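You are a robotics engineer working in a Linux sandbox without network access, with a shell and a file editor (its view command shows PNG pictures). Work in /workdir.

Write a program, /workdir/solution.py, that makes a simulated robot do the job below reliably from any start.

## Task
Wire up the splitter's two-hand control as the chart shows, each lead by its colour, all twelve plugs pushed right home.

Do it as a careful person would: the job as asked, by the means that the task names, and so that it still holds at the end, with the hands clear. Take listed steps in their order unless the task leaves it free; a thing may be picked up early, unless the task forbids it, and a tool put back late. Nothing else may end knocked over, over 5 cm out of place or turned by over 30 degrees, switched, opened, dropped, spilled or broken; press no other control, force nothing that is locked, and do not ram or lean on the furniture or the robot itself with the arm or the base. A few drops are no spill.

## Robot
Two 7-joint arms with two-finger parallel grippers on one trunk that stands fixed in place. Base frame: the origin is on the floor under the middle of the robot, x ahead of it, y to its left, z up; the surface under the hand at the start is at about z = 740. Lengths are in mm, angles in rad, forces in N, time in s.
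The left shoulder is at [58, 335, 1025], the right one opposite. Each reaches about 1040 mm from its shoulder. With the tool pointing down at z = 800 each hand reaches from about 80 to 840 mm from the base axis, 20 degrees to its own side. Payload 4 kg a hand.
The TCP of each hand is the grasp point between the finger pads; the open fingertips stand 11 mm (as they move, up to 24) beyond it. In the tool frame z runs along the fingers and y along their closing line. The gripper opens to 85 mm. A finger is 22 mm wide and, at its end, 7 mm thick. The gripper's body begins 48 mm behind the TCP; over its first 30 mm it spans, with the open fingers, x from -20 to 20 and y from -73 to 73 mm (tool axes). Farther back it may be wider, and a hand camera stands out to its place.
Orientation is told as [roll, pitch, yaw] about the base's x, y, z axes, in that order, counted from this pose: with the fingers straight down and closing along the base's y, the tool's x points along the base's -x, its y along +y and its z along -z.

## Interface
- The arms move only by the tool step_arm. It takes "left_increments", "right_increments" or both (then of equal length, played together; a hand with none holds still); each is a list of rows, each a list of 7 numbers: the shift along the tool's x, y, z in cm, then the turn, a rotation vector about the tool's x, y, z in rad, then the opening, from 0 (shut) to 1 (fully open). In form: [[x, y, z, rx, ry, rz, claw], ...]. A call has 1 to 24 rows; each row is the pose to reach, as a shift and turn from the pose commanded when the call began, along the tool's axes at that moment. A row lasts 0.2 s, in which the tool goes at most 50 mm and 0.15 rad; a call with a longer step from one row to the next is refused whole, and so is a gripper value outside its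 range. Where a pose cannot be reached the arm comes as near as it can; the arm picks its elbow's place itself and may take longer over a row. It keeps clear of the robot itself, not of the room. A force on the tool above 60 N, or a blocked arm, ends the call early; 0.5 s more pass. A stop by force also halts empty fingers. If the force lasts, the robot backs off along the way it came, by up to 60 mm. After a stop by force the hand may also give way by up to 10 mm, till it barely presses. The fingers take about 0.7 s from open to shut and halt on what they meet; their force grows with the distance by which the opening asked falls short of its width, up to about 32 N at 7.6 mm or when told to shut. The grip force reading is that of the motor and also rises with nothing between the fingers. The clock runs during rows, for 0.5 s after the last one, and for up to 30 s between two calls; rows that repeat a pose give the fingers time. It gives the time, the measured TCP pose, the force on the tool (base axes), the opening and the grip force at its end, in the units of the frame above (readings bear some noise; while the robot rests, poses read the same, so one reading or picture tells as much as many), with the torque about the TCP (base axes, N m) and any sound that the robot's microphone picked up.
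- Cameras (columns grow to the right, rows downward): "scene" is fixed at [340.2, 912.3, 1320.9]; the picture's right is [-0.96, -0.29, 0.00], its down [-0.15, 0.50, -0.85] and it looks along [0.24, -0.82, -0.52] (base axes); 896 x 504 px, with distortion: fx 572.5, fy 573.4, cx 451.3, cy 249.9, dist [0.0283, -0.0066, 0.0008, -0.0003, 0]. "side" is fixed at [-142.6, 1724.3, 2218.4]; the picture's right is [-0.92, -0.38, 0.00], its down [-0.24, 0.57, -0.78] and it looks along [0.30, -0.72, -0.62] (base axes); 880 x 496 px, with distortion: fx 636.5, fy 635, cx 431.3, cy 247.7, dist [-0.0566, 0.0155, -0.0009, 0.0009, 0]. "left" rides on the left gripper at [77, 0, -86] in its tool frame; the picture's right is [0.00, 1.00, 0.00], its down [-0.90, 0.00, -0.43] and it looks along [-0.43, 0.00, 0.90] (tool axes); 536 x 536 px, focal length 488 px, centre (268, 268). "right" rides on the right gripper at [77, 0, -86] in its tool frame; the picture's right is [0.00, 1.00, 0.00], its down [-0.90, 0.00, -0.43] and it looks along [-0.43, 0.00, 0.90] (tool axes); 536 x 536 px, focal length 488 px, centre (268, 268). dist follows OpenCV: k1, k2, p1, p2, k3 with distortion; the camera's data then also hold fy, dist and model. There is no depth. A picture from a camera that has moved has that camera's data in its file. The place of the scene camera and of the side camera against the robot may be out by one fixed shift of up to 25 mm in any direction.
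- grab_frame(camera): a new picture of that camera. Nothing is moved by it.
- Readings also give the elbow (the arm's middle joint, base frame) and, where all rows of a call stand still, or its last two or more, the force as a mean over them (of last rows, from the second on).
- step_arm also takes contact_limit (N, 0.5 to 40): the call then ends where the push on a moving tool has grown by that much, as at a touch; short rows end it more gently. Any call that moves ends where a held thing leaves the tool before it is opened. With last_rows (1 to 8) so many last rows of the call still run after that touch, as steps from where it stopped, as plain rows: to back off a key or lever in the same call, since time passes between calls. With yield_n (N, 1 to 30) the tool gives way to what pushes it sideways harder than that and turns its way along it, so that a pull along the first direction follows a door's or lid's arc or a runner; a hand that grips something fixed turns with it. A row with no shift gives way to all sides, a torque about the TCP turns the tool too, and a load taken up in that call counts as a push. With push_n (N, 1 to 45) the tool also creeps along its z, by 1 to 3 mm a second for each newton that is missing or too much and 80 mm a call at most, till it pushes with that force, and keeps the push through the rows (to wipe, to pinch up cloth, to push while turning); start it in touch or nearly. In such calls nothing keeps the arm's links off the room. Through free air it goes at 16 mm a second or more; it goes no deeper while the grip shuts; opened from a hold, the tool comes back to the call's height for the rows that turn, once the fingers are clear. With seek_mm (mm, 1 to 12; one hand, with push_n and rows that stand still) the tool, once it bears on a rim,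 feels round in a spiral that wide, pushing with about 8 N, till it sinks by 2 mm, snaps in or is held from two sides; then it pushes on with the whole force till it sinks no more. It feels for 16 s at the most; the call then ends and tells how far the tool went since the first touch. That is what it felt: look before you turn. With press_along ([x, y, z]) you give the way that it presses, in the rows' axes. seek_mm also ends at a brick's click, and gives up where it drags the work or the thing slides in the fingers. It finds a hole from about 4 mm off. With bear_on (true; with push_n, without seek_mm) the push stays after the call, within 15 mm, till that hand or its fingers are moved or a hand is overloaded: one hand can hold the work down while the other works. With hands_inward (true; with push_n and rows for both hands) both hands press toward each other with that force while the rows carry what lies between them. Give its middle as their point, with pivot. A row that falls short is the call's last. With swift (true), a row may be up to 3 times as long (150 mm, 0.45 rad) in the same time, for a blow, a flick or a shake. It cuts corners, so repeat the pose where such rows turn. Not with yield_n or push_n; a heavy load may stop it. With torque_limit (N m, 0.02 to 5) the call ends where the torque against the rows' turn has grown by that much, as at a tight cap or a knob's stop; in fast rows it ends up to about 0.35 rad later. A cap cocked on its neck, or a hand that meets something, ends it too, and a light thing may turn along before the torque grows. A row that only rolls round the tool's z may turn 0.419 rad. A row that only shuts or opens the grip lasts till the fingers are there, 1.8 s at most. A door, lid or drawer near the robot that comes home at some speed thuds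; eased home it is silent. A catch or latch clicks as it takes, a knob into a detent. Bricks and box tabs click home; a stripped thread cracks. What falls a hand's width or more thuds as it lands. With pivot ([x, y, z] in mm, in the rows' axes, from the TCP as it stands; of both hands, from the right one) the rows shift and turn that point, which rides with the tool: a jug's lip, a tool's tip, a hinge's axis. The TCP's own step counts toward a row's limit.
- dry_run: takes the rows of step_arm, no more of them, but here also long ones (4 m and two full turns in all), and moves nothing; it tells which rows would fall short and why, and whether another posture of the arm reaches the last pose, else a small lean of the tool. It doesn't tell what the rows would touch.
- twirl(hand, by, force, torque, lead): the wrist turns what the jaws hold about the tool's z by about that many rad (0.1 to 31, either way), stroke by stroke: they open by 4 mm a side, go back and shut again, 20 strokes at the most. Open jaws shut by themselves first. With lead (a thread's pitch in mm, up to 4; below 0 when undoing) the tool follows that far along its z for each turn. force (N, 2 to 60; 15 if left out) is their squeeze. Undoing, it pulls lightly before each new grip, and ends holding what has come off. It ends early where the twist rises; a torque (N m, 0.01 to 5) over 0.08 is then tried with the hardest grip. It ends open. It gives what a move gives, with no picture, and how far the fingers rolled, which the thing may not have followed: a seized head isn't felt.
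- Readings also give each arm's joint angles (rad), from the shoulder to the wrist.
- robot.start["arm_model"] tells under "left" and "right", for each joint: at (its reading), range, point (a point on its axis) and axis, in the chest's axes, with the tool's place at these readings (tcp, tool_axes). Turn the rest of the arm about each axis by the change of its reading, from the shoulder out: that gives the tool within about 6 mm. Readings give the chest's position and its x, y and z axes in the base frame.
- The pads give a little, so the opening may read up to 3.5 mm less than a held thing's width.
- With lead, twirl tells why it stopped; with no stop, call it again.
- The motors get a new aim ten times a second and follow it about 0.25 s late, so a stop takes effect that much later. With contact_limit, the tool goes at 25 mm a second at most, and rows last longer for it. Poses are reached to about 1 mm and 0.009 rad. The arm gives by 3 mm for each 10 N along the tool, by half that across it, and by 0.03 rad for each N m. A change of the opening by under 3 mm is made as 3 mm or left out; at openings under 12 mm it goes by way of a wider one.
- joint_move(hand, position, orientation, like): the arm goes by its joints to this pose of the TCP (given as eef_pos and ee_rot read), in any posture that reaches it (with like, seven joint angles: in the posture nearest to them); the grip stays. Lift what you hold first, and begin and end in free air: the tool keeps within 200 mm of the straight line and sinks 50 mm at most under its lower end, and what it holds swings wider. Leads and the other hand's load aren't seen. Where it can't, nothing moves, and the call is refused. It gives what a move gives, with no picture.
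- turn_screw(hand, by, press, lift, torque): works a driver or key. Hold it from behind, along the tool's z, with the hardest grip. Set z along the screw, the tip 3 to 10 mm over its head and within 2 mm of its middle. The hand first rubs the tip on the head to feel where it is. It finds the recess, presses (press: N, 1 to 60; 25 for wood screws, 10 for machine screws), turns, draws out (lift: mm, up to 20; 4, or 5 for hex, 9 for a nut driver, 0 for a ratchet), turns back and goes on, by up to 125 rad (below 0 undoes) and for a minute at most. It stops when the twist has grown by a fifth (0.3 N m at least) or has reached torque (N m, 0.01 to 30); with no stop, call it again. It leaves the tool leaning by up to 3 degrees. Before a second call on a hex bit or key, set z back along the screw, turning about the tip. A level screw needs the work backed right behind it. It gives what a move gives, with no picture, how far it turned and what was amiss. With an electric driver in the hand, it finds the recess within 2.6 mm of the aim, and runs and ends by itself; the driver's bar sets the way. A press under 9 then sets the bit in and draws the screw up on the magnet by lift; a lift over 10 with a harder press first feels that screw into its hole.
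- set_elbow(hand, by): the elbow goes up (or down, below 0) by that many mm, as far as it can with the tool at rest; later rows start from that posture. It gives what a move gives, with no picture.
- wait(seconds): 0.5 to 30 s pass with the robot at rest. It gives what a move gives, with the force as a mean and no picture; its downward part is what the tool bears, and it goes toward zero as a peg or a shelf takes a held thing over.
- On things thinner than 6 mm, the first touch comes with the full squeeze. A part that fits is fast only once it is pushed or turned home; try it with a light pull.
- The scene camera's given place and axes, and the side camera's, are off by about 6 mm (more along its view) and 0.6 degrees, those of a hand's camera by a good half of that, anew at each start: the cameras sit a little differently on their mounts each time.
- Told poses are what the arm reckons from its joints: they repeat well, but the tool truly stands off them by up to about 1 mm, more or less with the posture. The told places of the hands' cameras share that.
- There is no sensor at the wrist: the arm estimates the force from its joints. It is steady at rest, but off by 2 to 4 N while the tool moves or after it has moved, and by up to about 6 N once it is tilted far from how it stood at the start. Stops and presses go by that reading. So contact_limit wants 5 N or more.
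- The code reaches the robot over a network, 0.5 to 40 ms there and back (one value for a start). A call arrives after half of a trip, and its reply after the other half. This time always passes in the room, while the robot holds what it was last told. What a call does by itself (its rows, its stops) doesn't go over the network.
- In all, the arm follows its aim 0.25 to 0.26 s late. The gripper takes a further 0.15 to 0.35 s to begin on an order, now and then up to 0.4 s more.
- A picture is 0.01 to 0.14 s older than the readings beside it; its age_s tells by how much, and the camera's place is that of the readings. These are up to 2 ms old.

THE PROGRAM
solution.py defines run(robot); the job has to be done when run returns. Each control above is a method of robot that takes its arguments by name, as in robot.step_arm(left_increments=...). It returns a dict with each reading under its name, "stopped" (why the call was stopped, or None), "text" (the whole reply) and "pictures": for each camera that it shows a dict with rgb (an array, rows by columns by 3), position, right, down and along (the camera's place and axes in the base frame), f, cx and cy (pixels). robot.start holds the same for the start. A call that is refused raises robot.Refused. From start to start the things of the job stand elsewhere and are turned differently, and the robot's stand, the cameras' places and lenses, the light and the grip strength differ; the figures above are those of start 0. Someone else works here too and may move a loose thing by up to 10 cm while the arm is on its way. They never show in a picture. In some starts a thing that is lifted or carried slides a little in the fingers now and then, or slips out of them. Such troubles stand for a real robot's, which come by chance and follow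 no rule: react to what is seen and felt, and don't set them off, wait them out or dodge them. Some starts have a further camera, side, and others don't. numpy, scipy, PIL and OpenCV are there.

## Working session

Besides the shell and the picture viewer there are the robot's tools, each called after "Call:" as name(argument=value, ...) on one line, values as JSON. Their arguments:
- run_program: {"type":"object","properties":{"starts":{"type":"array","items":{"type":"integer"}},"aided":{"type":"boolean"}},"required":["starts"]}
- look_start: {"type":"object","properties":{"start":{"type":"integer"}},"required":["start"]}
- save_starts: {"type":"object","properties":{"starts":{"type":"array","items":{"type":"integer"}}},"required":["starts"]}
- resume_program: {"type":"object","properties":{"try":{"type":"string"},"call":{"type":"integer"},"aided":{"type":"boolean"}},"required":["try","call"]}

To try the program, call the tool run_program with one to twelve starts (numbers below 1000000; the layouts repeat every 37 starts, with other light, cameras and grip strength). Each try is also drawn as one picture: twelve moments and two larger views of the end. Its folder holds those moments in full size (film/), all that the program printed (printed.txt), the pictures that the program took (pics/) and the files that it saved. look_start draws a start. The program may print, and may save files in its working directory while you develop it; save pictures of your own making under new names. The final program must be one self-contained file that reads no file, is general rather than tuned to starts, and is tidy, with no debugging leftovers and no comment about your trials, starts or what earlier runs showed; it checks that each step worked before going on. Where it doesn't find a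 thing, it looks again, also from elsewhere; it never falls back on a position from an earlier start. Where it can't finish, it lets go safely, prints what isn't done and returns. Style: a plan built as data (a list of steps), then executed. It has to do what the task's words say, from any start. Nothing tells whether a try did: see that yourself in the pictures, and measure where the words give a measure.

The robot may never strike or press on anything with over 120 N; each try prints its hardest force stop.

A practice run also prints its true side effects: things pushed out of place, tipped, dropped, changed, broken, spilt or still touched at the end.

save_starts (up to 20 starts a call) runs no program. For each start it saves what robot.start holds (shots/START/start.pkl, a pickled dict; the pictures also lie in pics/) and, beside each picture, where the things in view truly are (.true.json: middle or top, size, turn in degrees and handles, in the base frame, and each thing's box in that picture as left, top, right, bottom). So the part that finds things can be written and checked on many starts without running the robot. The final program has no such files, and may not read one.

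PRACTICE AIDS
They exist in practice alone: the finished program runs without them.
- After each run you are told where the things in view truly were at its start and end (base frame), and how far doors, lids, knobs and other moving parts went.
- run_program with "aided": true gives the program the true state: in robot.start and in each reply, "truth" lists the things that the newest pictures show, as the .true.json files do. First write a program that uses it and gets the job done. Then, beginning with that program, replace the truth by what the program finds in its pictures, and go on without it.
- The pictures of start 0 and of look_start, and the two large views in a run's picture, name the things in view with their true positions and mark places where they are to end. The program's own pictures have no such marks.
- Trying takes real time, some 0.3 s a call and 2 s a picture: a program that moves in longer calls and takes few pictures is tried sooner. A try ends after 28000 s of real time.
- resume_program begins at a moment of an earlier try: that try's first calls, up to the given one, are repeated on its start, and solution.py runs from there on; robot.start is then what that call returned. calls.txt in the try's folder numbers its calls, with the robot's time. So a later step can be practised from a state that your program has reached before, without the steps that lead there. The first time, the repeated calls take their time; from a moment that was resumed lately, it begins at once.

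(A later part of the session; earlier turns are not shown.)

```bash
cd /workdir && cat src/p6_job.py
```

```text
# ------------------------------------------------------------------ the job

# Joint angles with the elbows out and the last joint in the middle of its range; alike for both arms.
POSTURE = (-0.8, 0.75, -1.71, 1.39, -2.37, -1.79, -0.75)
# A lead hangs over this place while it changes hands, held at this height.
HANGER = np.array([470.0, 0.0, 1305.0])
# The rows that a hanging lead needs for one swing; a move evened out over as many leaves it still.
SWING = 6
# A plug is held lengthwise with the fingers at a slant to it (degrees), so that its cable passes the wrist.
LEAN, LEAST_SLANT, MOST_SLANT = 34.0, 27.0, 39.0
# How far the middle of a plug that is home stands above the socket's mouth.
SEATED = 11.7


def lengthwise(slant):
    """A plug held lengthwise, in the tool's axes."""
    return Plug([0, 0, 21], [np.sin(np.radians(slant)), 0, np.cos(np.radians(slant))])


def slant_of(held):
    return np.degrees(np.arctan2(held.axis[0], held.axis[2]))


def holding_pose(held, target, heading):
    """The pose of a hand that puts the plug which it holds in the target's place."""
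    axes = attitude(heading, slant_of(held))
    bend = np.cross(axes @ held.axis, target.axis)
    axes = turn(unit(bend + 1e-12) * np.arctan2(np.linalg.norm(bend), axes @ held.axis @ target.axis)) @ axes
    return target.middle - axes @ held.middle, axes


def way_in(hand, plug, holder_heading):
    """Headings for the hand and for the holder at which the hanging plug's pin doesn't point at the hand."""
    side, tilt = SIDE[hand], np.degrees(np.arccos(-plug.axis[2]))

    def cost(headings):
        heading, held_at = headings
        facing = -tilt * np.cos(np.radians(heading_of(plug.axis) + held_at - holder_heading - heading))
        return (max(facing - 2, 0) ** 2 + ((abs(heading) - 60) / 25) ** 2 + ((abs(held_at) - 60) / 25) ** 2
                + 8 * (held_at != holder_heading))

    return min(product(-side * np.arange(35, 116, 5), side * np.arange(30, 106, 15)), key=cost)


def upright(middle):
    return Plug(middle, -UP)


class Wiring:
    """What the robot knows of the bench and of its hands, and the steps that it can take."""

    def __init__(self, robot):
        self.arms = Arms(robot)
        self.board = self.chart = None
        self.held = dict.fromkeys(SIDE)
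        self.seated = set()

    # -------------------------------------------------------------- looking round

    def look_from(self, place, heading=0.0, lean=0.0, centre=0.0):
        """A view from each hand; the right hand's pose mirrors the left one's."""
        self.arms.travel({hand: [(np.array(place, float) * [1, side, 1] + [0, centre, 0], attitude(heading * side, lean))]
                          for hand, side in SIDE.items()})
        return [self.arms.look(hand) for hand in SIDE]

    def park(self):
        """Bring the empty hands up over their own sides of the bench, open and in the working posture."""
        for hand, side in SIDE.items():
            if self.held[hand] is None:
                self.back_off(hand)
                self.arms.set_opening(hand, 85)
                self.arms.swing_to(hand, [470, 330 * side, 1100], attitude(0), POSTURE)

    def back_off(self, hand):
        place, axes = self.arms.aim[hand]
        if place[2] < 890:
            self.arms.go(hand, (place + unit(UP - axes[:, 2]) * (910 - place[2]), axes))

    def survey_board(self):
        """Find the board, and with it how the two cameras truly sit."""
        for x, y in ((470, 160), (420, 130), (540, 200)):
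            views = self.look_from([x, y, 1060])
            rough = find_board(views)
            if rough:
                front, centre = rough.origin[:2]
                views += self.look_from([front - 30, 140, 940], -10, 20, centre)
                views += self.look_from([front + 10, 130, 905], -55, 20, centre)
                fitted = fit_board(views, rough)
                if fitted:
                    self.board, self.arms.mounts = fitted
                    return
        raise Trouble("the board was not found")

    def read_wiring(self):
        front, centre = self.board.origin[:2]
        for back, y, heading in ((30, 130, -14), (90, 110, -3), (90, 200, -25)):
            views = self.look_from([front - back, y, 1160], heading, 39, centre)
            readings = [reading for reading in map(read_chart, views) if reading]
            if readings and readings[0] == readings[-1]:
                self.chart = readings[0]
                return
        raise Trouble("the chart could not be read")

    # -------------------------------------------------------------- taking a lead from the bench

    def spot_lead(self, colour):
        """The best grasp that is seen from high above the bench."""
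        for x, y in ((470, 330), (450, 500), (400, 130), (560, 300), (380, 330)):
            grasps = [grasp for view in self.look_from([x, y, 1100])
                      for grasp in lying_grasps(view, find_lying(view, colour, self.board), self.board)]
            if grasps:
                return min(grasps, key=lambda grasp: grasp[0])[2]
        raise Trouble(f"the {colour} lead was not found")

    def pick_up(self, colour):
        """Pinch a lying plug from above; if neither is free, pull the lead clear by its cable instead."""
        self.park()
        plug = self.spot_lead(colour)
        hand = "left" if plug.middle[1] > 0 else "right"
        heading = heading_of(-plug.axis)
        axes = attitude((heading + 90) % 180 - 90)
        self.arms.go(hand, (plug.middle + 150 * UP + 55 * SIDE[hand] * axes[:, 1], axes))
        first = self.arms.look(hand)
        grasps = lying_grasps(first, find_lying(first, colour, self.board), self.board)
        if not grasps:
            raise Trouble("the lead is no longer there")
        _, point, plug, opening, by_body = grasps[0]
        axes = attitude((heading_of(-plug.axis) + 90) % 180 - 90)
        self.arms.set_opening(hand, opening)
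        self.arms.go(hand, (point + 95 * UP, axes))
        second = self.arms.look(hand)
        found, miss = merge_sightings([first, second], [plug, sight_plug(second, colour, plug, shift=1.5, depth=3)])
        if found.score < GOOD_FIT - 0.2 or miss > 2.5:
            raise Trouble("the plug has moved")
        place = point + found.middle - plug.middle
        place[2] = 19 + (place[2] if place[2] > TABLE_Z + 11 else TABLE_Z + PLUG_RADIUS - 1.5 * (not by_body))
        self.arms.go(hand, (place + 22 * UP, axes), speed=150)
        self.arms.feel(hand, (place, axes), 8)
        width = self.arms.grip(hand, 0)
        if by_body and 12.5 < width < 16:
            self.held[hand] = found.into(*self.arms.pose(hand))
            self.lift(hand)
            return
        if not by_body:
            away = np.array([0, 45.0 * SIDE[hand], 0])
            self.arms.go(hand, (place + 90 * UP, axes), (place + away + 15 * UP, axes), speed=120)
        self.arms.grip(hand, opening)

    def lift(self, hand):
        """Raise a plug till the whole lead hangs free over the place where it lay."""
        place, axes = self.arms.aim[hand]
        heading = -25 * SIDE[hand]
        top = np.array([min(place[0], 620), place[1], 1230]) - 40 * toward(heading)
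        self.arms.go(hand, (place + 70 * UP, axes), (top, attitude(heading, 35)), speed=170, ease=SWING)

    # -------------------------------------------------------------- changing hands

    def hanger_pose(self, heading):
        return HANGER - 50 * toward(heading), attitude(heading, 55)

    def still_view(self, hand):
        """A view taken once nothing swings in it any more."""
        view = self.arms.look(hand)
        for _ in range(8):
            self.arms.wait(1.3)
            view, before = self.arms.look(hand), view
            if (np.abs(cv2.GaussianBlur(view.rgb - before.rgb, (0, 0), 2.5)).max(-1) > 0.08).sum() < 80:
                break
        return view

    def watch_hanging(self, hand, colour, holder_heading):
        """Hold the lead up with the other hand and look at its free plug from two sides."""
        near = HANGER - 375 * UP
        poses = [(near - distance * toward(heading) + height * UP, attitude(heading, 45))
                 for heading, distance, height in ((-95 * SIDE[hand], 130, 75), (-45 * SIDE[hand], 120, 70))]
        self.arms.travel({OTHER[hand]: [self.hanger_pose(holder_heading)], hand: [poses[0]]}, ease=SWING)
        self.arms.wait(1.5)
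        views = [self.still_view(hand)]
        self.arms.go(hand, poses[1])
        views.append(self.arms.look(hand))
        plug, miss = find_hanging(views, colour, near, (66, 66, 54))
        note(f"hanging {plug.middle.round(1)} {plug.axis.round(2)} {plug.score:.2f} {miss:.1f}")
        if plug.score < GOOD_FIT - 0.35 or miss > 4:
            raise Trouble("no plug hangs from the lead")
        return plug, views

    def take_hanging(self, hand, colour):
        """Take the free plug lengthwise while the other hand holds the lead up."""
        self.back_off(hand)
        self.arms.set_opening(hand, 60)
        wanted = 60 * SIDE[hand]
        for _ in range(3):
            holder_heading = wanted
            plug, views = self.watch_hanging(hand, colour, holder_heading)
            heading, wanted = way_in(hand, plug, holder_heading)
            if wanted == holder_heading:
                break
        grasp = lengthwise(np.clip(LEAN - np.degrees(plug.axis @ toward(heading)), LEAST_SLANT, MOST_SLANT))
        place, axes = holding_pose(grasp, plug, heading)
        self.arms.go(hand, (place - 110 * toward(heading) + 30 * UP, axes), (place - 50 * toward(heading), axes))
        views.append(self.arms.look(hand))
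        plug, miss = merge_sightings(views, [sight_plug(view, colour, plug, shift=1, depth=3) for view in views])
        note(f"hanging {plug.middle.round(1)} {plug.axis.round(2)} {plug.score:.2f} {miss:.1f} h{heading} s{slant_of(grasp):.0f}")
        self.arms.go(hand, holding_pose(grasp, plug, heading), speed=70)
        self.arms.look(hand)
        if not 13 < self.arms.grip(hand, 0) < 15.8:
            self.arms.grip(hand, 60)
            self.arms.go(hand, self.arms.shifted(hand, -80 * toward(heading)))
            raise Trouble("the fingers missed the hanging plug")
        self.held[hand] = sight_held(self.arms.look(hand), colour, self.arms.pose(hand), grasp, 1.2, 4, 0.03)
        note(f"held {self.held[hand].middle.round(1)} {slant_of(self.held[hand]):.1f} {self.held[hand].score:.2f}")

    def let_hang(self, hand):
        """Change places, so that the other hand holds the lead up, and let this hand's plug hang from it."""
        holder, side = OTHER[hand], SIDE[hand]
        level = HANGER - 190 * UP
        self.arms.travel({hand: [(level + [0, 140 * side, 0], attitude(-80 * side, 60))],
                          holder: [(level - [10, 130 * side, 0], attitude(55 * side, 40))]})
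        axes = attitude(-90 * side, 78)
        self.arms.travel({hand: [(HANGER - 340 * UP - axes @ self.held[hand].middle, axes)],
                          holder: [self.hanger_pose(60 * side)]})
        self.arms.grip(hand, 60)
        self.held[hand] = None
        self.arms.go(hand, self.arms.shifted(hand, [0, 90 * side, 0]))

    # -------------------------------------------------------------- plugging

    def plug_in(self, hand, socket, colour):
        """Push this hand's plug home, while the other hand keeps its plug within the cable's reach."""
        side, other, mouth = SIDE[hand], OTHER[hand], self.board.socket(socket)
        heading = self.board.heading - 25 * side

        def above(height):
            return holding_pose(self.held[hand], upright(mouth + (MIDDLE + height) * UP), heading)

        paths = {hand: [above(130), above(35)]}
        if self.held[other]:
            aside = np.array([self.board.origin[0] - 10, mouth[1] - 220 * side, 0]), attitude(40 * side, LEAN)
            paths[other] = [(aside[0] + z * UP, aside[1]) for z in (1010, 950)]
        self.arms.travel(paths)
        view = self.arms.look(hand)
        again = sight_held(view, colour, self.arms.pose(hand), self.held[hand], 3, 4, 0.06)
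        note(f"again {again.middle.round(1)} {slant_of(again):.1f} {again.score:.2f}")
        seen = find_mouth(view, mouth, 3)
        note(f"mouth {socket} {None if seen is None else (seen - mouth).round(1)}")
        mouth = mouth if seen is None else seen
        self.arms.go(hand, above(4), speed=60)
        self.arms.look(hand)
        self.arms.sounds.clear()
        pose = self.arms.aim[hand]
        self.arms.play({hand: [pose] * 3}, push_n=24, seek_mm=5, press_along=[*map(float, pose[1].T @ -UP)])
        depth = (self.held[hand].out_of(*self.arms.pose(hand)).middle - mouth).round(1)
        note(f"pushed {socket} {depth} {self.arms.sounds}")
        self.arms.look(hand)
        home = any("snap" in sound for sound in self.arms.sounds)
        if not home:
            self.arms.go(hand, above(35), speed=60)
            raise Trouble("the plug did not go home")
        self.seated.add(socket)
        self.arms.grip(hand, 28)
        self.held[hand] = None
        place, axes = self.arms.aim[hand]
        self.arms.go(hand, (place - 60 * axes[:, 2], axes), speed=100)
        self.arms.go(hand, (np.array([470, mouth[1] + 200 * side, 1020]), attitude(heading, 20)))

    def wire(self, colour):
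        """Take the next step that this lead needs, again and again, till both of its plugs are home."""
        sockets = dict(zip(SIDE, sorted(self.chart[colour], key=lambda name: -SOCKETS[name][1])))
        for _ in range(9):
            for hand in SIDE:
                if self.arms.opening(hand) < 9:
                    self.held[hand] = None
            to_do = sorted((hand for hand in SIDE if sockets[hand] not in self.seated), key=lambda h: sockets[h] in DEVICES)
            holding = [hand for hand in SIDE if self.held[hand]]
            ready = [hand for hand in holding if 20 < slant_of(self.held[hand]) < 44]
            try:
                if not to_do:
                    return
                if set(to_do) <= set(ready):
                    self.plug_in(to_do[0], sockets[to_do[0]], colour)
                elif len(to_do) == 1:
                    break
                elif len(holding) == 2:
                    self.let_hang(next(hand for hand in holding if hand not in ready))
                elif holding:
                    self.take_hanging(OTHER[holding[0]], colour)
                else:
                    self.pick_up(colour)
            except Trouble as trouble:
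                print(f"{colour} lead: {trouble}")
        raise Trouble(f"the {colour} lead is not wired")
```

```bash
cd /workdir && cat runs/012_start0/log.txt | cut -c1-230 | sed -n 1,200p
```

```text
#1 park/swing_to t=17/10 l [471,330,1100] F[1,-1,-1] op85.1 j[-0.8,0.7,-1.7,1.4,-2.4,-1.8,-0.7]  
#2 park/swing_to t=29/18 r [470,-330,1100] F[0,0,-1] op85.1 j[-0.8,0.7,-1.7,1.4,-2.4,-1.8,-0.7]  
#3 survey_board/look_from t=31/20 l [469,160,1059] F[2,0,0] op85.1 j[-0.3,0.7,-1.5,1.4,-2.4,-1.6,-1.0] | r [470,-159,1060] F[1,0,-2] op85.1 j[-0.3,0.7,-1.5,1.4,-2.4,-1.6,-1.0]  
#4 pic left survey_board/look_from 
#5 pic right survey_board/look_from 
#6 survey_board/look_from t=34/22 l [549,190,940] F[1,0,0] op85.1 j[-0.5,0.8,-1.4,1.8,-2.0,-1.1,-1.1] | r [550,-90,940] F[1,-1,-2] op85.1 j[-0.2,0.8,-1.3,1.7,-2.0,-1.2,-1.2]  
#7 pic left survey_board/look_from 
#8 pic right survey_board/look_from 
#9 survey_board/look_from t=36/25 l [589,180,905] F[1,1,0] op85.1 j[-0.6,1.1,-1.5,1.6,-2.0,-1.2,-0.1] | r [591,-80,905] F[0,-1,-1] op85.1 j[-0.3,1.1,-1.5,1.5,-2.0,-1.1,-0.2]  
#10 pic left survey_board/look_from 
#11 pic right survey_board/look_from 
#12 read_wiring/look_from t=38/28 l [552,181,1160] F[2,1,-2] op85.1 j[-0.8,0.6,-1.8,1.7,-2.1,-1.1,-0.9] | r [553,-80,1160] F[2,-3,-1] op85.1 j[-0.4,0.5,-1.6,1.6,-2.0,-1.2,-1.0]  
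#13 pic left read_wiring/look_from 
#14 pic right read_wiring/look_from 
>> [583.34  50.25 738.4    0.  ]
#15 pick_up/park/swing_to t=41/31 l [470,330,1100] F[2,-1,1] op85.1 j[-0.8,0.7,-1.7,1.4,-2.4,-1.8,-0.7]  
#16 pick_up/park/swing_to t=43/33 r [470,-331,1100] F[0,0,-1] op85.1 j[-0.8,0.7,-1.7,1.4,-2.4,-1.8,-0.7]  
#17 pick_up/spot_lead/look_from t=44/34 l [470,330,1101] F[1,0,0] op85.1 j[-0.8,0.7,-1.7,1.4,-2.4,-1.8,-0.7] | r [471,-330,1100] F[0,0,-1] op85.1 j[-0.8,0.7,-1.7,1.4,-2.4,-1.8,-0.7]  
#18 pic left pick_up/spot_lead/look_from [630,337,747]y-123t90 [612,308,747]y-123t90
#19 pic right pick_up/spot_lead/look_from [630,337,747]y-123t90 [612,308,747]y-123t90
#20 pick_up t=48/38 l [660,384,896] F[0,-1,2] op85.1 j[-0.5,1.2,-1.4,1.1,-2.0,-1.6,0.1]  
#21 pic left pick_up [630,337,747]y-123t90 [612,308,747]y-123t90
#22 pick_up t=50/40 l [632,337,843] F[1,-1,2] op28.1 j[-0.5,1.3,-1.4,1.3,-1.9,-1.5,-0.1]  
#23 pic left pick_up [630,337,747]y-123t90 [612,308,747]y-123t90
#24 pick_up t=51/41 l [633,336,788] F[2,0,-1] op28.1 j[-0.5,1.3,-1.4,1.3,-1.9,-1.4,-0.2]  
#25 pick_up/feel t=53/42 l [632,337,766] F[2,0,2] op28.1 j[-0.5,1.4,-1.3,1.3,-1.8,-1.4,-0.2]  
#26 pick_up/grip t=54/43 l [632,337,766] F[2,0,2] op14.4 j[-0.5,1.4,-1.3,1.3,-1.8,-1.4,-0.2]  
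#27 pick_up/lift t=58/51 l [585,352,1230] F[2,1,-1] op14.4 j[-1.0,0.8,-2.0,1.2,-2.2,-1.5,-0.2]  
#28 take_hanging/watch_hanging t=62/59 l [446,42,1304] F[3,2,-1] op14.4 j[-0.7,0.7,-2.2,1.5,-2.3,-1.1,-0.3] | r [482,-129,1004] F[1,0,-1] op60.3 j[-0.7,1.5,-2.1,1.7,-2.1,-1.3,0.5]  
#29 take_hanging/watch_hanging/wait t=64/62   
#30 pic right take_hanging/watch_hanging/still_view [453,30,1292]y-150t35 [493,-40,929]y58t20
#31 take_hanging/watch_hanging/still_view/wait t=66/66   
#32 pic right take_hanging/watch_hanging/still_view [453,30,1292]y-150t35 [493,-3,927]y62t15
#33 take_hanging/watch_hanging/still_view/wait t=68/70   
#34 pic right take_hanging/watch_hanging/still_view [453,30,1292]y-150t35 [499,-38,929]y59t19
#35 take_hanging/watch_hanging/still_view/wait t=70/74   
#36 pic right take_hanging/watch_hanging/still_view [453,30,1292]y-150t35 [487,-6,926]y61t17
#37 take_hanging/watch_hanging/still_view/wait t=72/77   
#38 pic right take_hanging/watch_hanging/still_view [453,30,1292]y-150t35 [498,-30,927]y60t18
#39 take_hanging/watch_hanging/still_view/wait t=74/81   
#40 pic right take_hanging/watch_hanging/still_view [453,30,1292]y-150t35 [492,-19,927]y60t18
#41 take_hanging/watch_hanging/still_view/wait t=75/85   
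#42 pic right take_hanging/watch_hanging/still_view [453,30,1292]y-150t35 [494,-21,927]y60t18
#43 take_hanging/watch_hanging/still_view/wait t=77/87   
#44 pic right take_hanging/watch_hanging/still_view [453,30,1292]y-150t35 [494,-19,927]y60t17
#45 take_hanging/watch_hanging/still_view/wait t=79/89   
#46 pic right take_hanging/watch_hanging/still_view [453,30,1292]y-150t35 [494,-19,927]y60t17
#47 take_hanging/watch_hanging t=82/94 r [385,-84,999] F[2,-2,-1] op59.9 j[-1.1,0.2,-1.8,2.4,-1.9,-0.0,-1.0]  
#48 pic right take_hanging/watch_hanging [453,30,1292]y-150t35 [494,-19,927]y60t17
>> hanging [493.6 -19.3 926.8] [-0.18 -0.22 -0.96] 1.86 0.2
#49 take_hanging/watch_hanging t=85/101 l [485,48,1304] F[2,1,2] op14.4 j[-0.3,1.0,-2.2,0.8,-2.4,-1.7,0.6] | r [482,-130,1005] F[0,0,1] op60.3 j[-0.7,1.4,-2.0,1.7,-2.2,-1.3,0.6]  
#50 take_hanging/watch_hanging/wait t=87/102   
#51 pic right take_hanging/watch_hanging/still_view [480,34,1292]y165t35 [494,-19,927]y60t17
#52 take_hanging/watch_hanging/still_view/wait t=89/104   
#53 pic right take_hanging/watch_hanging/still_view [480,34,1292]y165t35 [494,-19,927]y60t17
#54 take_hanging/watch_hanging t=92/107 r [386,-85,999] F[2,-1,-1] op60.3 j[-1.2,0.2,-1.8,2.4,-2.2,-0.0,-0.7]  
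#55 pic right take_hanging/watch_hanging [480,34,1292]y165t35 [494,-19,927]y60t17
>> hanging [493.3 -19.5 926.7] [-0.19 -0.24 -0.95] 2.01 0.4
#56 take_hanging/watch_hanging t=96/115 l [429,25,1305] F[0,3,-1] op14.4 j[-0.9,0.3,-2.2,1.6,-2.2,-1.1,-0.9] | r [482,-129,1005] F[0,1,-1] op60.3 j[-0.7,1.3,-1.9,1.7,-2.3,-1.2,0.6]  
#57 take_hanging/watch_hanging/wait t=98/119   
#58 pic right take_hanging/watch_hanging/still_view [441,17,1292]y-120t35 [499,-9,926]y90t18
#59 take_hanging/watch_hanging/still_view/wait t=100/122   
#60 pic right take_hanging/watch_hanging/still_view [441,17,1292]y-120t35 [500,-7,926]y90t18
#61 take_hanging/watch_hanging/still_view/wait t=101/124   
#62 pic right take_hanging/watch_hanging/still_view [441,17,1292]y-120t35 [500,-7,926]y90t18
#63 take_hanging/watch_hanging t=104/128 r [386,-85,998] F[1,-1,-1] op60.3 j[-1.2,0.2,-1.8,2.4,-2.2,-0.0,-0.7]  
#64 pic right take_hanging/watch_hanging [441,17,1292]y-120t35 [500,-7,926]y90t18
>> hanging [499.8  -6.9 926.5] [-0.04 -0.28 -0.96] 1.87 0.2
#65 take_hanging t=107/134 r [502,-65,944] F[1,-1,-1] op60.3 j[-0.4,1.1,-1.5,1.6,-2.3,-1.2,0.4]  
#66 pic right take_hanging [440,17,1292]y-120t35 [500,-7,926]y90t18
>> hanging [499.9  -7.  926.2] [-0.04 -0.28 -0.96] 1.86 0.5 h90 s39
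#67 take_hanging t=109/137 r [501,-16,944] F[1,0,-1] op59.9 j[-0.3,1.1,-1.5,1.5,-2.3,-1.2,0.4]  
#68 pic right take_hanging [440,17,1292]y-120t35 [500,6,926]y91t17
#69 take_hanging/grip t=110/140 r [501,-16,944] F[1,-1,-1] op14.4 j[-0.3,1.1,-1.5,1.5,-2.3,-1.2,0.4]  
#70 pic right take_hanging [440,17,1292]y-120t35 [501,1,926]y92t19
>> held [-7.7 -0.  23.6] 38.0 1.68
#71 let_hang t=113/147 l [470,139,1115] F[2,2,3] op14.4 j[-0.8,1.4,-2.2,1.8,-2.2,-1.1,0.2] | r [461,-130,1114] F[1,0,-2] op14.4 j[-1.0,0.7,-1.9,1.9,-2.4,-0.9,-0.1]  
#72 let_hang t=115/152 l [471,20,971] F[1,2,1] op14.4 j[-0.6,1.9,-2.0,2.0,-1.9,-0.8,0.4] | r [446,-42,1304] F[1,-1,-2] op14.4 j[-0.9,0.6,-2.1,1.5,-2.5,-1.0,-0.1]  
#73 let_hang/grip t=118/155 l [470,20,971] F[2,2,1] op59.9 j[-0.6,1.9,-2.0,2.0,-1.9,-0.8,0.4]  
#74 let_hang t=119/158 l [470,110,971] F[-1,0,2] op59.9 j[-0.8,2.0,-2.0,1.9,-2.1,-1.0,0.6]  
#75 take_hanging/watch_hanging t=121/161 l [481,130,1006] F[0,0,0] op59.9 j[-0.7,1.4,-2.0,1.7,-2.2,-1.3,0.5] | r [446,-42,1304] F[1,-1,-1] op14.4 j[-0.9,0.6,-2.1,1.5,-2.5,-1.0,-0.1]  
#76 take_hanging/watch_hanging/wait t=123/163   
#77 pic left take_hanging/watch_hanging/still_view [450,11,967]y136t27 [459,-21,1298]y61t13
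#78 take_hanging/watch_hanging/still_view/wait t=125/165   
#79 pic left take_hanging/watch_hanging/still_view [450,11,967]y136t27 [459,-21,1298]y61t13
#80 take_hanging/watch_hanging t=128/168 l [385,84,1001] F[1,1,0] op59.9 j[-1.2,0.2,-1.8,2.4,-2.1,-0.0,-0.8]  
#81 pic left take_hanging/watch_hanging [450,11,967]y136t27 [459,-22,1298]y61t13
>> hanging [467.4  33.7 954.4] [-0.22  0.07 -0.97] 1.00 2.7
>> PRINT white lead: no plug hangs from the lead
#82 take_hanging/watch_hanging t=131/174 l [481,130,1005] F[1,-1,0] op59.9 j[-0.7,1.4,-1.9,1.7,-2.3,-1.2,0.6] | r [446,-42,1304] F[2,-1,-1] op14.4 j[-0.9,0.6,-2.1,1.5,-2.5,-1.0,-0.1]  
#83 take_hanging/watch_hanging/wait t=133/175   
#84 pic left take_hanging/watch_hanging/still_view [450,11,967]y136t27 [459,-21,1298]y61t13
#85 take_hanging/watch_hanging/still_view/wait t=135/178   
#86 pic left take_hanging/watch_hanging/still_view [450,11,967]y136t27 [459,-21,1298]y61t13
#87 take_hanging/watch_hanging t=138/181 l [385,86,1000] F[2,1,0] op59.9 j[-1.2,0.2,-1.8,2.4,-2.2,-0.0,-0.6]  
#88 pic left take_hanging/watch_hanging [450,11,967]y136t27 [459,-22,1298]y61t13
>> hanging [458.6  59.2 972.8] [-0.21 -0.2  -0.96] 0.83 0.8
>> PRINT white lead: no plug hangs from the lead
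#89 take_hanging/watch_hanging t=141/187 l [481,129,1005] F[1,-1,1] op59.9 j[-0.7,1.3,-1.9,1.7,-2.3,-1.2,0.6] | r [446,-42,1304] F[2,-2,-1] op14.4 j[-0.9,0.6,-2.1,1.5,-2.5,-1.0,-0.1]  
#90 take_hanging/watch_hanging/wait t=143/189   
#91 pic left take_hanging/watch_hanging/still_view [450,11,967]y136t27 [459,-21,1298]y61t13
#92 take_hanging/watch_hanging/still_view/wait t=145/191   
#93 pic left take_hanging/watch_hanging/still_view [450,11,967]y136t27 [459,-21,1298]y61t13
#94 take_hanging/watch_hanging t=147/195 l [385,85,1000] F[2,2,-1] op59.9 j[-1.2,0.2,-1.8,2.4,-2.2,-0.0,-0.6]  
#95 pic left take_hanging/watch_hanging [450,11,967]y136t27 [459,-21,1298]y61t13
>> hanging [450.   11.2 966. ] [-0.18 -0.41 -0.9 ] 1.34 0.5
#96 take_hanging t=150/200 l [424,70,980] F[2,1,1] op59.9 j[-0.8,1.1,-1.7,2.1,-2.3,-0.6,-0.2]  
#97 pic left take_hanging [450,11,967]y136t27 [459,-22,1298]y61t13
>> hanging [450.   10.5 965.8] [-0.17 -0.41 -0.9 ] 1.34 0.3 h-60 s27
#98 take_hanging t=152/203 l [448,26,980] F[0,1,0] op59.9 j[-0.6,1.0,-1.6,2.0,-2.3,-0.6,-0.2]  
#99 pic left take_hanging [450,11,967]y136t27 [459,-21,1298]y61t13
#100 take_hanging/grip t=153/205 l [448,26,980] F[0,1,0] op14.8 j[-0.6,1.0,-1.6,2.0,-2.3,-0.6,-0.2]  
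#101 pic left take_hanging [450,11,966]y137t27 [459,-21,1298]y61t13
>> held [-0.5  0.  20.5] 24.8 1.00
#102 plug_in t=156/212 l [690,76,876] F[2,2,1] op14.8 j[-0.1,1.0,-0.9,1.4,-2.1,-0.8,-0.7] | r [573,-149,949] F[2,-2,-1] op14.4 j[-0.6,0.7,-1.2,1.9,-2.1,-0.5,-0.4]  
#103 pic left plug_in [698,72,858]y169t2 [589,-136,934]y41t8
>> again [-0.6  0.  22.1] 24.4 0.94
>> mouth C [0.5 0.2 0. ]
#104 plug_in t=158/216 l [690,76,845] F[2,2,2] op14.8 j[-0.1,1.0,-0.9,1.4,-2.0,-0.8,-0.7]  
#105 pic left plug_in [698,72,827]y169t2 [589,-136,934]y41t8
#106 plug_in t=162/224 l [690,75,830] F[2,2,1] op14.8 j[-0.1,1.0,-0.9,1.5,-2.0,-0.7,-0.8] stopped in row 3 (left hand): it sank and bears again, or is held from two sides; the commanded pose is now the measured one snap
   {"left joints allow a turn about the tool's z of": [3.84, -2.967], 'the left tool went since the first touch': [-0.4, 0.0, -9.1], 'stopped in row 3 (left hand)': 'it sank and bears again, or is held from two sides; the commande
>> pushed C [-0.8 -0.3 12. ] ['snap']
#107 pic left plug_in [699,71,812]y169t0 [589,-136,934]y41t8
#108 plug_in/grip t=163/226 l [690,75,830] F[2,2,1] op28.5 j[-0.1,1.0,-0.9,1.5,-2.0,-0.7,-0.8]  
#109 plug_in t=165/228 l [667,87,883] F[2,2,-2] op28.5 j[-0.1,0.9,-0.9,1.5,-2.0,-0.8,-0.7]  
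#110 plug_in t=167/231 l [470,272,1019] F[3,0,0] op28.5 j[-1.1,0.5,-1.6,1.9,-2.5,-1.0,-0.3]  
#111 plug_in t=169/236 r [565,-76,855] F[1,-2,-2] op14.4 j[0.0,0.7,-0.7,2.1,-1.1,-0.5,-1.9]  
#112 pic right plug_in [699,71,812]y169t0 [584,-67,842]y26t4
>> again [-8.3 -0.  24.1] 36.7 0.94
>> mouth RAM LIMIT [0.2 0.  0. ]
#113 plug_in t=171/239 r [565,-76,824] F[2,-2,-1] op14.4 j[-0.0,0.8,-0.7,2.1,-1.0,-0.5,-2.0]  
#114 pic right plug_in [699,71,812]y169t0 [585,-68,811]y26t4
#115 plug_in t=177/250 r [563,-76,810] F[2,-3,-1] op14.4 j[-0.1,1.0,-0.8,2.2,-0.6,-0.9,-2.3] stopped in row 3 (right hand): it sank and bears again, or is held from two sides; the commanded pose is now the measured one 
   {"right joints allow a turn about the tool's z of": [2.269, -6.283], 'the right tool went since the first touch': [-2.4, -0.6, -8.5], 'stopped in row 3 (right hand)': 'it sank and bears again, or is held from two sides; the com
>> pushed RAM LIMIT [-0.7  0.5 16.9] []
#116 pic right plug_in [699,71,812]y169t0 [583,-67,801]y24t3
#117 plug_in t=179/254 r [566,-76,856] F[1,-2,-3] op14.4 j[0.0,0.7,-0.7,2.1,-1.1,-0.4,-1.9]  
>> PRINT white lead: the plug did not go home
#118 plug_in t=181/258 r [565,-75,856] F[1,-1,-1] op14.4 j[-0.0,0.7,-0.7,2.1,-1.1,-0.5,-1.9]  
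#119 pic right plug_in [699,71,812]y169t0 [584,-66,844]y25t11
>> again [-9.2  0.  23.2] 36.0 1.19
>> mouth RAM LIMIT [0.2 0.5 0. ]
#120 plug_in t=182/262 r [565,-75,825] F[0,-2,-1] op14.4 j[-0.0,0.8,-0.7,2.1,-1.0,-0.5,-2.0]  
#121 pic right plug_in [699,71,812]y169t0 [584,-66,813]y25t11
#122 plug_in t=188/272 r [562,-76,804] F[1,-3,0] op14.4 j[-0.1,1.0,-0.8,2.2,-0.6,-0.9,-2.3] stopped in row 3 (right hand): it sank and bears again, or is held from two sides; the commanded pose is now the measured one snap
   {"right joints allow a turn about the tool's z of": [2.094, -6.283], 'the right tool went since the first touch': [-4.2, -1.4, -13.5], 'stopped in row 3 (right hand)': 'it sank and bears again, or is held from two sides; the co
>> pushed RAM LIMIT [-1.3 -0.2 10.9] ['snap']
#123 pic right plug_in [699,71,812]y169t0 [582,-67,796]y23t1
#124 plug_in/grip t=189/274 r [563,-75,803] F[0,-3,0] op28.5 j[-0.1,1.0,-0.8,2.2,-0.6,-0.9,-2.3]  
#125 plug_in t=190/275 r [522,-94,844] F[2,-1,-2] op28.5 j[-0.1,0.9,-0.9,2.4,-0.6,-0.9,-2.3]  
#126 plug_in t=195/278 r [471,-266,1020] F[0,-2,-1] op28.5 j[-1.1,0.5,-1.6,1.9,-2.5,-0.9,-0.3]  
```

```bash
cd /workdir && cat dev/lib.py dev/tile.py src/p3_chart.py; ls runs runs/012_start3 | head -80
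```

```text
import sys,time,glob,pickle,json; sys.path.insert(0,'/workdir/dev')
exec(''.join(open(f).read() for f in sorted(glob.glob('/workdir/src/p[1-4]*.py'))))
from tile import tile
def PK(f): return pickle.load(open(f,'rb'))
def LV(f,mount=None):
    d=PK(f); m=d.get('mount') if mount is None else mount
    v=View(d.get('hand','left'),d['cam'],np.zeros(6) if m is None else m); v.d=d; v.name=f.split('/')[-1][:-4]; return v
def u8(v): return (np.clip(v.rgb,0,1)*255).astype(np.uint8)
def draw(v,plugs,crop=None,k=3,col=(0,255,255)):
    im=u8(v); u=v.project(plugs[0].middle) if plugs else np.array([268,268])
    if crop is None: k=1; o=np.zeros(2)
    else:
        crop=int(crop*v.f/np.linalg.norm(plugs[0].middle-v.position)); o=np.round(u-crop); im=cv2.getRectSubPix(im,(2*crop+1,2*crop+1),(float(o[0]+crop),float(o[1]+crop))); k=k/(2*crop+1)
        im=cv2.resize(im,None,fx=k,fy=k,interpolation=cv2.INTER_CUBIC)
    for p in plugs:
        for q in plug_pixels(v,p.middle[None],p.axis[None],OUTLINE.mean(0))[0]:
            q=(q-o+.5)*k-.5; cv2.circle(im,(int(q[0]*8),int(q[1]*8)),7,col,-1,cv2.LINE_AA,3)
    return im
def tl(p): return round(float(np.degrees(np.arccos(-p.axis[2]))),1)
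import sys, cv2, numpy as np, pickle
def tile(ims,cols,out,size=None,names=None):
    r=[]
    for i,im in enumerate(ims):
        im=np.ascontiguousarray(im)
        if size: im=cv2.resize(im,(size,int(size*im.shape[0]/im.shape[1])),interpolation=cv2.INTER_AREA if size<im.shape[1] else cv2.INTER_CUBIC)
        im=im.copy()
        if names: cv2.putText(im,str(names[i]),(4,16),0,.55,(0,255,255),1,cv2.LINE_AA)
        r.append(im)
    h=max(i.shape[0] for i in r); w=max(i.shape[1] for i in r)
    r=[cv2.copyMakeBorder(i,0,h-i.shape[0],0,w-i.shape[1],cv2.BORDER_CONSTANT) for i in r]
    while len(r)%cols: r.append(r[0]*0)
    cv2.imwrite(out,np.vstack([np.hstack(r[i:i+cols]) for i in range(0,len(r),cols)])[:,:,::-1])
if __name__=='__main__':
    cols=int(sys.argv[1]); size=int(sys.argv[2]); fs=sys.argv[3:]
    ims=[]
    for f in fs:
        if f.endswith('.pkl'): ims.append(pickle.load(open(f,'rb'))['cam']['rgb'])
        else: ims.append(cv2.imread(f)[:,:,::-1])
    tile(ims,cols,'/workdir/view/t.png',size,[f.split('/')[-1].split('.')[0] for f in fs])


# ------------------------------------------------------------------ reading the chart


def dot_maps(view):
    """For each colour, how much each pixel looks like the middle of a dot on the chart."""
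    r = radii(12, 1.0)
    inner, rim, outer = ((part / part.sum()).astype(np.float32) for part in (r <= 4, (r > 4.5) & (r < 7), r > 8.5))
    gray = np.log(view.gray() + 0.05)
    maps = {colour: cv2.filter2D(view.mask(colour), -1, inner - outer) for colour in HUES}
    maps["white"] = np.clip(2 * cv2.filter2D(gray, -1, inner - rim), 0, 0.5)
    return maps


def dot_rows(view):
    """Rows of six evenly spaced dots, best first, as (score, distance, colours from left to right)."""
    maps, level = dot_maps(view), TABLE_Z + 130
    dots = [view.on_level(np.array(peak[::-1], float), level) for colour in HUES for peak in peaks(maps[colour], 6, 14)]
    rows = np.array([a + np.outer(np.arange(6) - i, b - a) / (j - i) for a, b in permutations(dots, 2)
                     if 40 < a[1] - b[1] < 600 and abs(a[0] - b[0]) < 0.6 * (a[1] - b[1])
                     for i, j in combinations(range(6), 2) if j - i > 1]).reshape(-1, 6, 3)
    matches = np.stack([sample(maps[colour], view.project(rows)) for colour in COLOURS], -1)
    found = []
    for row, match in zip(rows, matches):
        slots, colours = linear_sum_assignment(match, maximize=True)
        picked = match[slots, colours]
        if picked[colours != COLOURS.index("white")].min() > 0.3:
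            found.append((picked.sum(), row[:, 0].mean(), [COLOURS[k] for k in colours]))
    return sorted(found, reverse=True)


def read_chart(view):
    """The device and the port of each colour, or None; the chart's lower row of dots are the devices."""
    rows = dot_rows(view)
    others = [row for row in rows if abs(row[1] - rows[0][1]) > 90]
    if not others:
        return None
    (_, _, devices), (_, _, ports) = sorted([rows[0], others[0]], key=lambda row: row[1])
    return {colour: (DEVICES[devices.index(colour)], PORTS[ports.index(colour)]) for colour in COLOURS}
runs:
003_start0
004_start0
005_start0
006_start0
007_start0
008_start0
009_start0
010_start1
010_start11
010_start15
010_start18
010_start2
010_start22
010_start26
010_start3
010_start33
010_start34
010_start5
010_start8
011_start0
012_start0
012_start3

runs/012_start3:
calls.txt
film
film.png
log.txt
p0004_left.pkl
p0005_right.pkl
p0007_left.pkl
p0008_right.pkl
p0010_left.pkl
p0011_right.pkl
p0013_left.pkl
p0014_right.pkl
p0018_left.pkl
p0019_right.pkl
p0021_left.pkl
p0023_left.pkl
p0030_right.pkl
p0032_right.pkl
p0034_right.pkl
p0036_right.pkl
p0038_right.pkl
p0040_right.pkl
p0042_right.pkl
p0044_right.pkl
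p0046_right.pkl
p0048_right.pkl
p0055_left.pkl
p0057_left.pkl
p0059_left.pkl
p0062_left.pkl
p0064_left.pkl
p0066_left.pkl
p0068_left.pkl
p0070_left.pkl
p0072_left.pkl
p0074_left.pkl
p0076_left.pkl
p0078_left.pkl
p0081_left.pkl
p0083_left.pkl
p0085_left.pkl
p0088_left.pkl
p0090_left.pkl
p0092_left.pkl
p0095_left.pkl
p0097_left.pkl
p0099_left.pkl
pics
printed.txt
solution.py
```

```bash
cd /workdir && cat runs/012_start3/log.txt | cut -c1-200 | sed -n '28,200p' | grep -v "still_view/wait" | sed 's/take_hanging\/watch_hanging/W/'
```

```text
#27 pick_up/lift t=56/51 l [363,253,1229] F[2,-1,1] op14.5 j[-1.3,0.7,-2.6,1.7,-2.3,-1.6,-0.7]  
#28 W t=61/58 l [444,43,1304] F[0,0,1] op14.5 j[-0.7,0.8,-2.3,1.5,-2.1,-1.2,-0.3] | r [482,-129,1005] F[2,2,0] op60.5 j[-0.7,1.5,-2.1,1.7,-2.1,-1.3,0.5]  
#29 W/wait t=63/62   
#30 pic right W/still_view [450,34,1288]y-151t35 [460,-41,923]y4t1
#32 pic right W/still_view [450,34,1288]y-151t35 [483,-17,921]y6t6
#34 pic right W/still_view [450,34,1288]y-151t35 [460,-32,921]y4t2
#36 pic right W/still_view [450,34,1288]y-151t35 [472,-25,920]y5t4
#38 pic right W/still_view [450,34,1288]y-151t35 [470,-25,920]y5t4
#40 pic right W/still_view [450,34,1288]y-151t35 [470,-25,920]y5t4
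#41 W t=75/81 r [386,-85,1000] F[0,-1,0] op60.5 j[-1.2,0.2,-1.8,2.4,-2.1,0.0,-0.8]  
#42 pic right W [450,34,1288]y-151t35 [470,-25,920]y5t4
>> hanging [469.9 -27.2 921.6] [ 0.05  0.03 -1.  ] 1.72 1.0
#43 take_hanging t=77/85 r [439,-80,939] F[-1,-1,0] op60.5 j[-0.6,0.7,-1.4,2.2,-2.0,-0.5,-0.5]  
#44 pic right take_hanging [450,34,1288]y-151t35 [470,-25,920]y5t4
>> hanging [469.5 -27.1 921.4] [ 0.05  0.03 -1.  ] 1.72 1.3 h60 s31
#45 take_hanging t=79/88 r [464,-37,939] F[1,-1,0] op60.5 j[-0.4,0.7,-1.3,2.1,-2.0,-0.5,-0.5]  
#46 pic right take_hanging [450,34,1288]y-151t35 [470,-25,920]y5t4
#47 take_hanging/grip t=81/90 r [464,-37,939] F[1,-1,0] op14.7 j[-0.4,0.7,-1.3,2.1,-2.0,-0.5,-0.5]  
#48 pic right take_hanging [450,34,1288]y-151t35 [471,-26,920]y5t4
>> held [ 0.5 -0.  22. ] 29.7 0.78
#49 let_hang t=83/95 l [469,140,1114] F[0,-2,2] op14.5 j[-0.8,1.5,-2.3,1.9,-2.1,-1.2,0.2] | r [461,-130,1115] F[1,0,0] op14.7 j[-1.0,0.7,-2.0,1.9,-2.4,-0.9,-0.2]  
#50 let_hang t=85/99 l [469,18,974] F[-1,-1,1] op14.5 j[-0.6,1.9,-2.0,2.0,-1.9,-0.8,0.4] | r [445,-42,1305] F[-1,0,-1] op14.7 j[-0.9,0.6,-2.2,1.5,-2.5,-1.0,-0.1]  
#51 let_hang/grip t=86/102 l [470,18,973] F[0,-1,0] op60.1 j[-0.6,1.9,-2.0,2.0,-1.9,-0.8,0.4]  
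#52 let_hang t=88/104 l [470,108,973] F[0,-1,1] op60.1 j[-0.8,2.0,-2.0,1.9,-2.1,-1.0,0.6]  
#53 W t=90/108 l [482,130,1004] F[-1,-1,0] op60.1 j[-0.7,1.4,-2.0,1.7,-2.2,-1.3,0.5] | r [446,-42,1305] F[1,0,0] op14.7 j[-0.9,0.6,-2.2,1.5,-2.5,-1.0,-0.1]  
#54 W/wait t=92/110   
#55 pic left W/still_view [477,-10,954]y74t31 [456,-26,1292]y3t24
#57 pic left W/still_view [477,-10,954]y74t31 [456,-26,1292]y3t24
#58 W t=97/117 l [385,85,998] F[1,-1,1] op60.1 j[-1.2,0.2,-1.8,2.4,-2.1,0.0,-0.8]  
#59 pic left W [477,-10,954]y74t31 [456,-26,1292]y3t24
>> hanging [470.5  -4.3 955.4] [-0.08 -0.14 -0.99] 0.81 1.3
>> PRINT white lead: no plug hangs from the lead
#60 W t=100/124 l [481,129,1004] F[0,0,2] op60.1 j[-0.7,1.4,-1.9,1.7,-2.3,-1.2,0.6] | r [446,-42,1305] F[0,1,-1] op14.7 j[-0.9,0.6,-2.2,1.5,-2.5,-1.0,-0.1]  
#61 W/wait t=102/125   
#62 pic left W/still_view [477,-10,954]y74t31 [456,-26,1292]y3t24
#64 pic left W/still_view [477,-10,954]y74t31 [456,-26,1292]y3t24
#65 W t=106/133 l [385,86,999] F[1,-1,2] op60.1 j[-1.2,0.2,-1.8,2.4,-2.2,-0.0,-0.7]  
#66 pic left W [477,-10,954]y74t31 [456,-26,1292]y3t24
>> hanging [476.4  -9.3 955.1] [-0.44  0.21 -0.87] 1.35 0.4
#67 take_hanging t=111/141 l [510,44,969] F[-1,-1,0] op60.1 j[-0.0,1.3,-1.6,0.7,-2.5,-1.9,0.9]  
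#68 pic left take_hanging [477,-10,954]y74t31 [456,-26,1292]y3t24
>> hanging [477.   -9.4 955.2] [-0.45  0.23 -0.86] 1.35 0.7 h-115 s34
#69 take_hanging t=112/144 l [489,-2,969] F[-1,-1,0] op60.1 j[0.0,1.3,-1.6,0.8,-2.5,-1.9,0.8]  
#70 pic left take_hanging [477,-10,954]y74t31 [456,-26,1292]y3t24
#71 take_hanging/grip t=114/146 l [489,-2,969] F[-1,-1,0] op14.7 j[0.0,1.3,-1.6,0.8,-2.5,-1.9,0.8]  
#72 pic left take_hanging [476,-10,955]y75t31 [456,-26,1292]y3t24
>> held [-3.1 -0.  23.4] 32.2 1.05
#73 plug_in t=118/155 l [635,28,878] F[1,0,1] op14.7 j[0.0,0.8,-0.9,1.7,-1.8,-0.6,-1.1] | r [522,-199,950] F[0,-1,2] op14.7 j[-0.9,0.7,-1.4,2.1,-2.0,-0.5,-0.5]  
#74 pic left plug_in [647,22,861]y166t2 [533,-190,931]y-14t3
>> again [-3.  -0.  22.8] 34.0 0.73
>> mouth C [-0.2  0.2  0. ]
#75 plug_in t=120/159 l [634,28,847] F[-1,0,1] op14.7 j[0.0,0.9,-0.8,1.7,-1.7,-0.6,-1.2]  
#76 pic left plug_in [646,23,830]y166t2 [533,-190,932]y-14t3
#77 plug_in t=128/175 l [640,24,836] F[1,-2,2] op14.7 j[0.1,0.9,-0.7,1.7,-1.5,-0.5,-1.4] stopped in row 3 (left hand): it sank and bears again, or is held from two sides; the commanded pose is now the
   {"left joints allow a turn about the tool's z of": [4.363, -1.571], 'the left tool went since the first touch': [4.5, -3.6, -5.1], 'stopped in row 3 (left hand)': 'it sank and bears again, or is he
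>> pushed C [ 5.6 -3.7 17.4] []
#78 pic left plug_in [652,19,820]y167t10 [533,-190,932]y-14t3
#79 plug_in t=130/179 l [636,28,879] F[1,0,1] op14.7 j[0.0,0.8,-0.8,1.7,-1.8,-0.6,-1.1]  
>> PRINT white lead: the plug did not go home
#80 plug_in t=132/183 l [635,27,879] F[1,0,3] op14.7 j[0.0,0.8,-0.8,1.7,-1.8,-0.6,-1.1] | r [522,-199,950] F[-1,0,0] op14.7 j[-0.9,0.7,-1.4,2.1,-2.0,-0.5,-0.4]  
#81 pic left plug_in [647,22,863]y166t11 [533,-191,931]y-14t3
>> again [-3.9 -0.  23.5] 35.6 0.80
>> mouth C [ 0.2 -0.5  0. ]
#82 plug_in t=133/187 l [636,27,847] F[1,-2,1] op14.7 j[0.0,0.9,-0.8,1.7,-1.7,-0.6,-1.2]  
#83 pic left plug_in [648,22,831]y166t11 [533,-191,932]y-14t3
#84 plug_in t=146/212 l [632,22,825] F[0,-1,3] op14.7 j[0.1,0.9,-0.7,1.8,-1.4,-0.5,-1.5] stopped in row 3 (left hand): it sank and bears again, or is held from two sides; the commanded pose is now the
   {"left joints allow a turn about the tool's z of": [6.283, -1.571], 'the left tool went since the first touch': [-3.8, -4.5, -14.7], 'stopped in row 3 (left hand)': 'it sank and bears again, or is 
>> pushed C [-2.  -5.4  6.8] []
#85 pic left plug_in [647,16,813]y171t46 [533,-191,932]y-14t3
#86 plug_in t=148/217 l [636,27,879] F[0,-1,2] op14.7 j[0.0,0.8,-0.8,1.7,-1.8,-0.6,-1.1]  
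>> PRINT white lead: the plug did not go home
#87 plug_in t=150/221 l [635,27,879] F[0,0,1] op14.7 j[0.0,0.8,-0.8,1.7,-1.8,-0.6,-1.1] | r [522,-200,950] F[0,-1,0] op14.7 j[-0.9,0.7,-1.4,2.1,-2.1,-0.5,-0.4]  
#88 pic left plug_in [648,21,866]y173t49 [532,-191,932]y-14t3
>> again [-5.8 -0.  22.6] 31.6 0.80
>> mouth C [-0.2  0.2  0. ]
#89 plug_in t=152/224 l [635,28,847] F[1,-1,1] op14.7 j[0.1,0.9,-0.7,1.7,-1.7,-0.5,-1.2]  
#90 pic left plug_in [648,22,835]y173t49 [532,-191,932]y-14t3
#91 plug_in t=170/259 l [627,33,824] F[4,-2,10] op14.7 j[0.1,0.9,-0.6,1.7,-1.6,-0.4,-1.4]  
   {"left joints allow a turn about the tool's z of": [4.363, -2.793], 'the left tool went since the first touch': [-8.5, 5.3, -1.5]}
>> pushed C [-7.4  5.1  5.1] []
#92 pic left plug_in [641,27,812]y173t51 [532,-191,932]y-14t3
#93 plug_in t=172/264 l [632,29,873] F[0,0,3] op14.7 j[0.0,0.8,-0.8,1.7,-1.9,-0.6,-1.1]  
>> PRINT white lead: the plug did not go home
#94 plug_in t=174/268 l [632,29,872] F[1,0,1] op14.7 j[0.0,0.8,-0.8,1.7,-1.9,-0.6,-1.1] | r [522,-199,950] F[-2,-1,1] op14.7 j[-0.9,0.7,-1.4,2.1,-2.1,-0.5,-0.4]  
#95 pic left plug_in [645,23,860]y174t53 [532,-190,931]y-14t3
>> again [-5.8 -0.  20. ] 31.9 0.78
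>> mouth C [-0.2 -0.2  0. ]
#96 plug_in t=176/272 l [632,28,841] F[0,0,0] op14.7 j[0.1,0.9,-0.7,1.7,-1.8,-0.5,-1.2]  
#97 pic left plug_in [645,23,829]y174t53 [532,-190,931]y-14t3
#98 plug_in t=191/299 l [627,38,822] F[-4,0,11] op14.7 j[0.1,0.9,-0.6,1.7,-1.7,-0.4,-1.3]  
   {"left joints allow a turn about the tool's z of": [4.363, -2.793], 'the left tool went since the first touch': [-4.5, 9.2, -2.3]}
>> pushed C [-8.3 10.5  3.1] []
#99 pic left plug_in [640,32,810]y175t57 [532,-190,932]y-14t3
#100 plug_in t=193/304 l [638,31,873] F[0,-1,2] op14.7 j[0.1,0.8,-0.7,1.7,-1.9,-0.5,-1.1]  
>> PRINT white lead: the plug did not go home
```

```bash
cd /workdir && python dev/tile.py 4 400 runs/012_start0/p00{46,48,66,70,79,81,97}*.pkl runs/012_start0/p0{101,103,112,116,123}*.pkl
```

```text
(no output)
```

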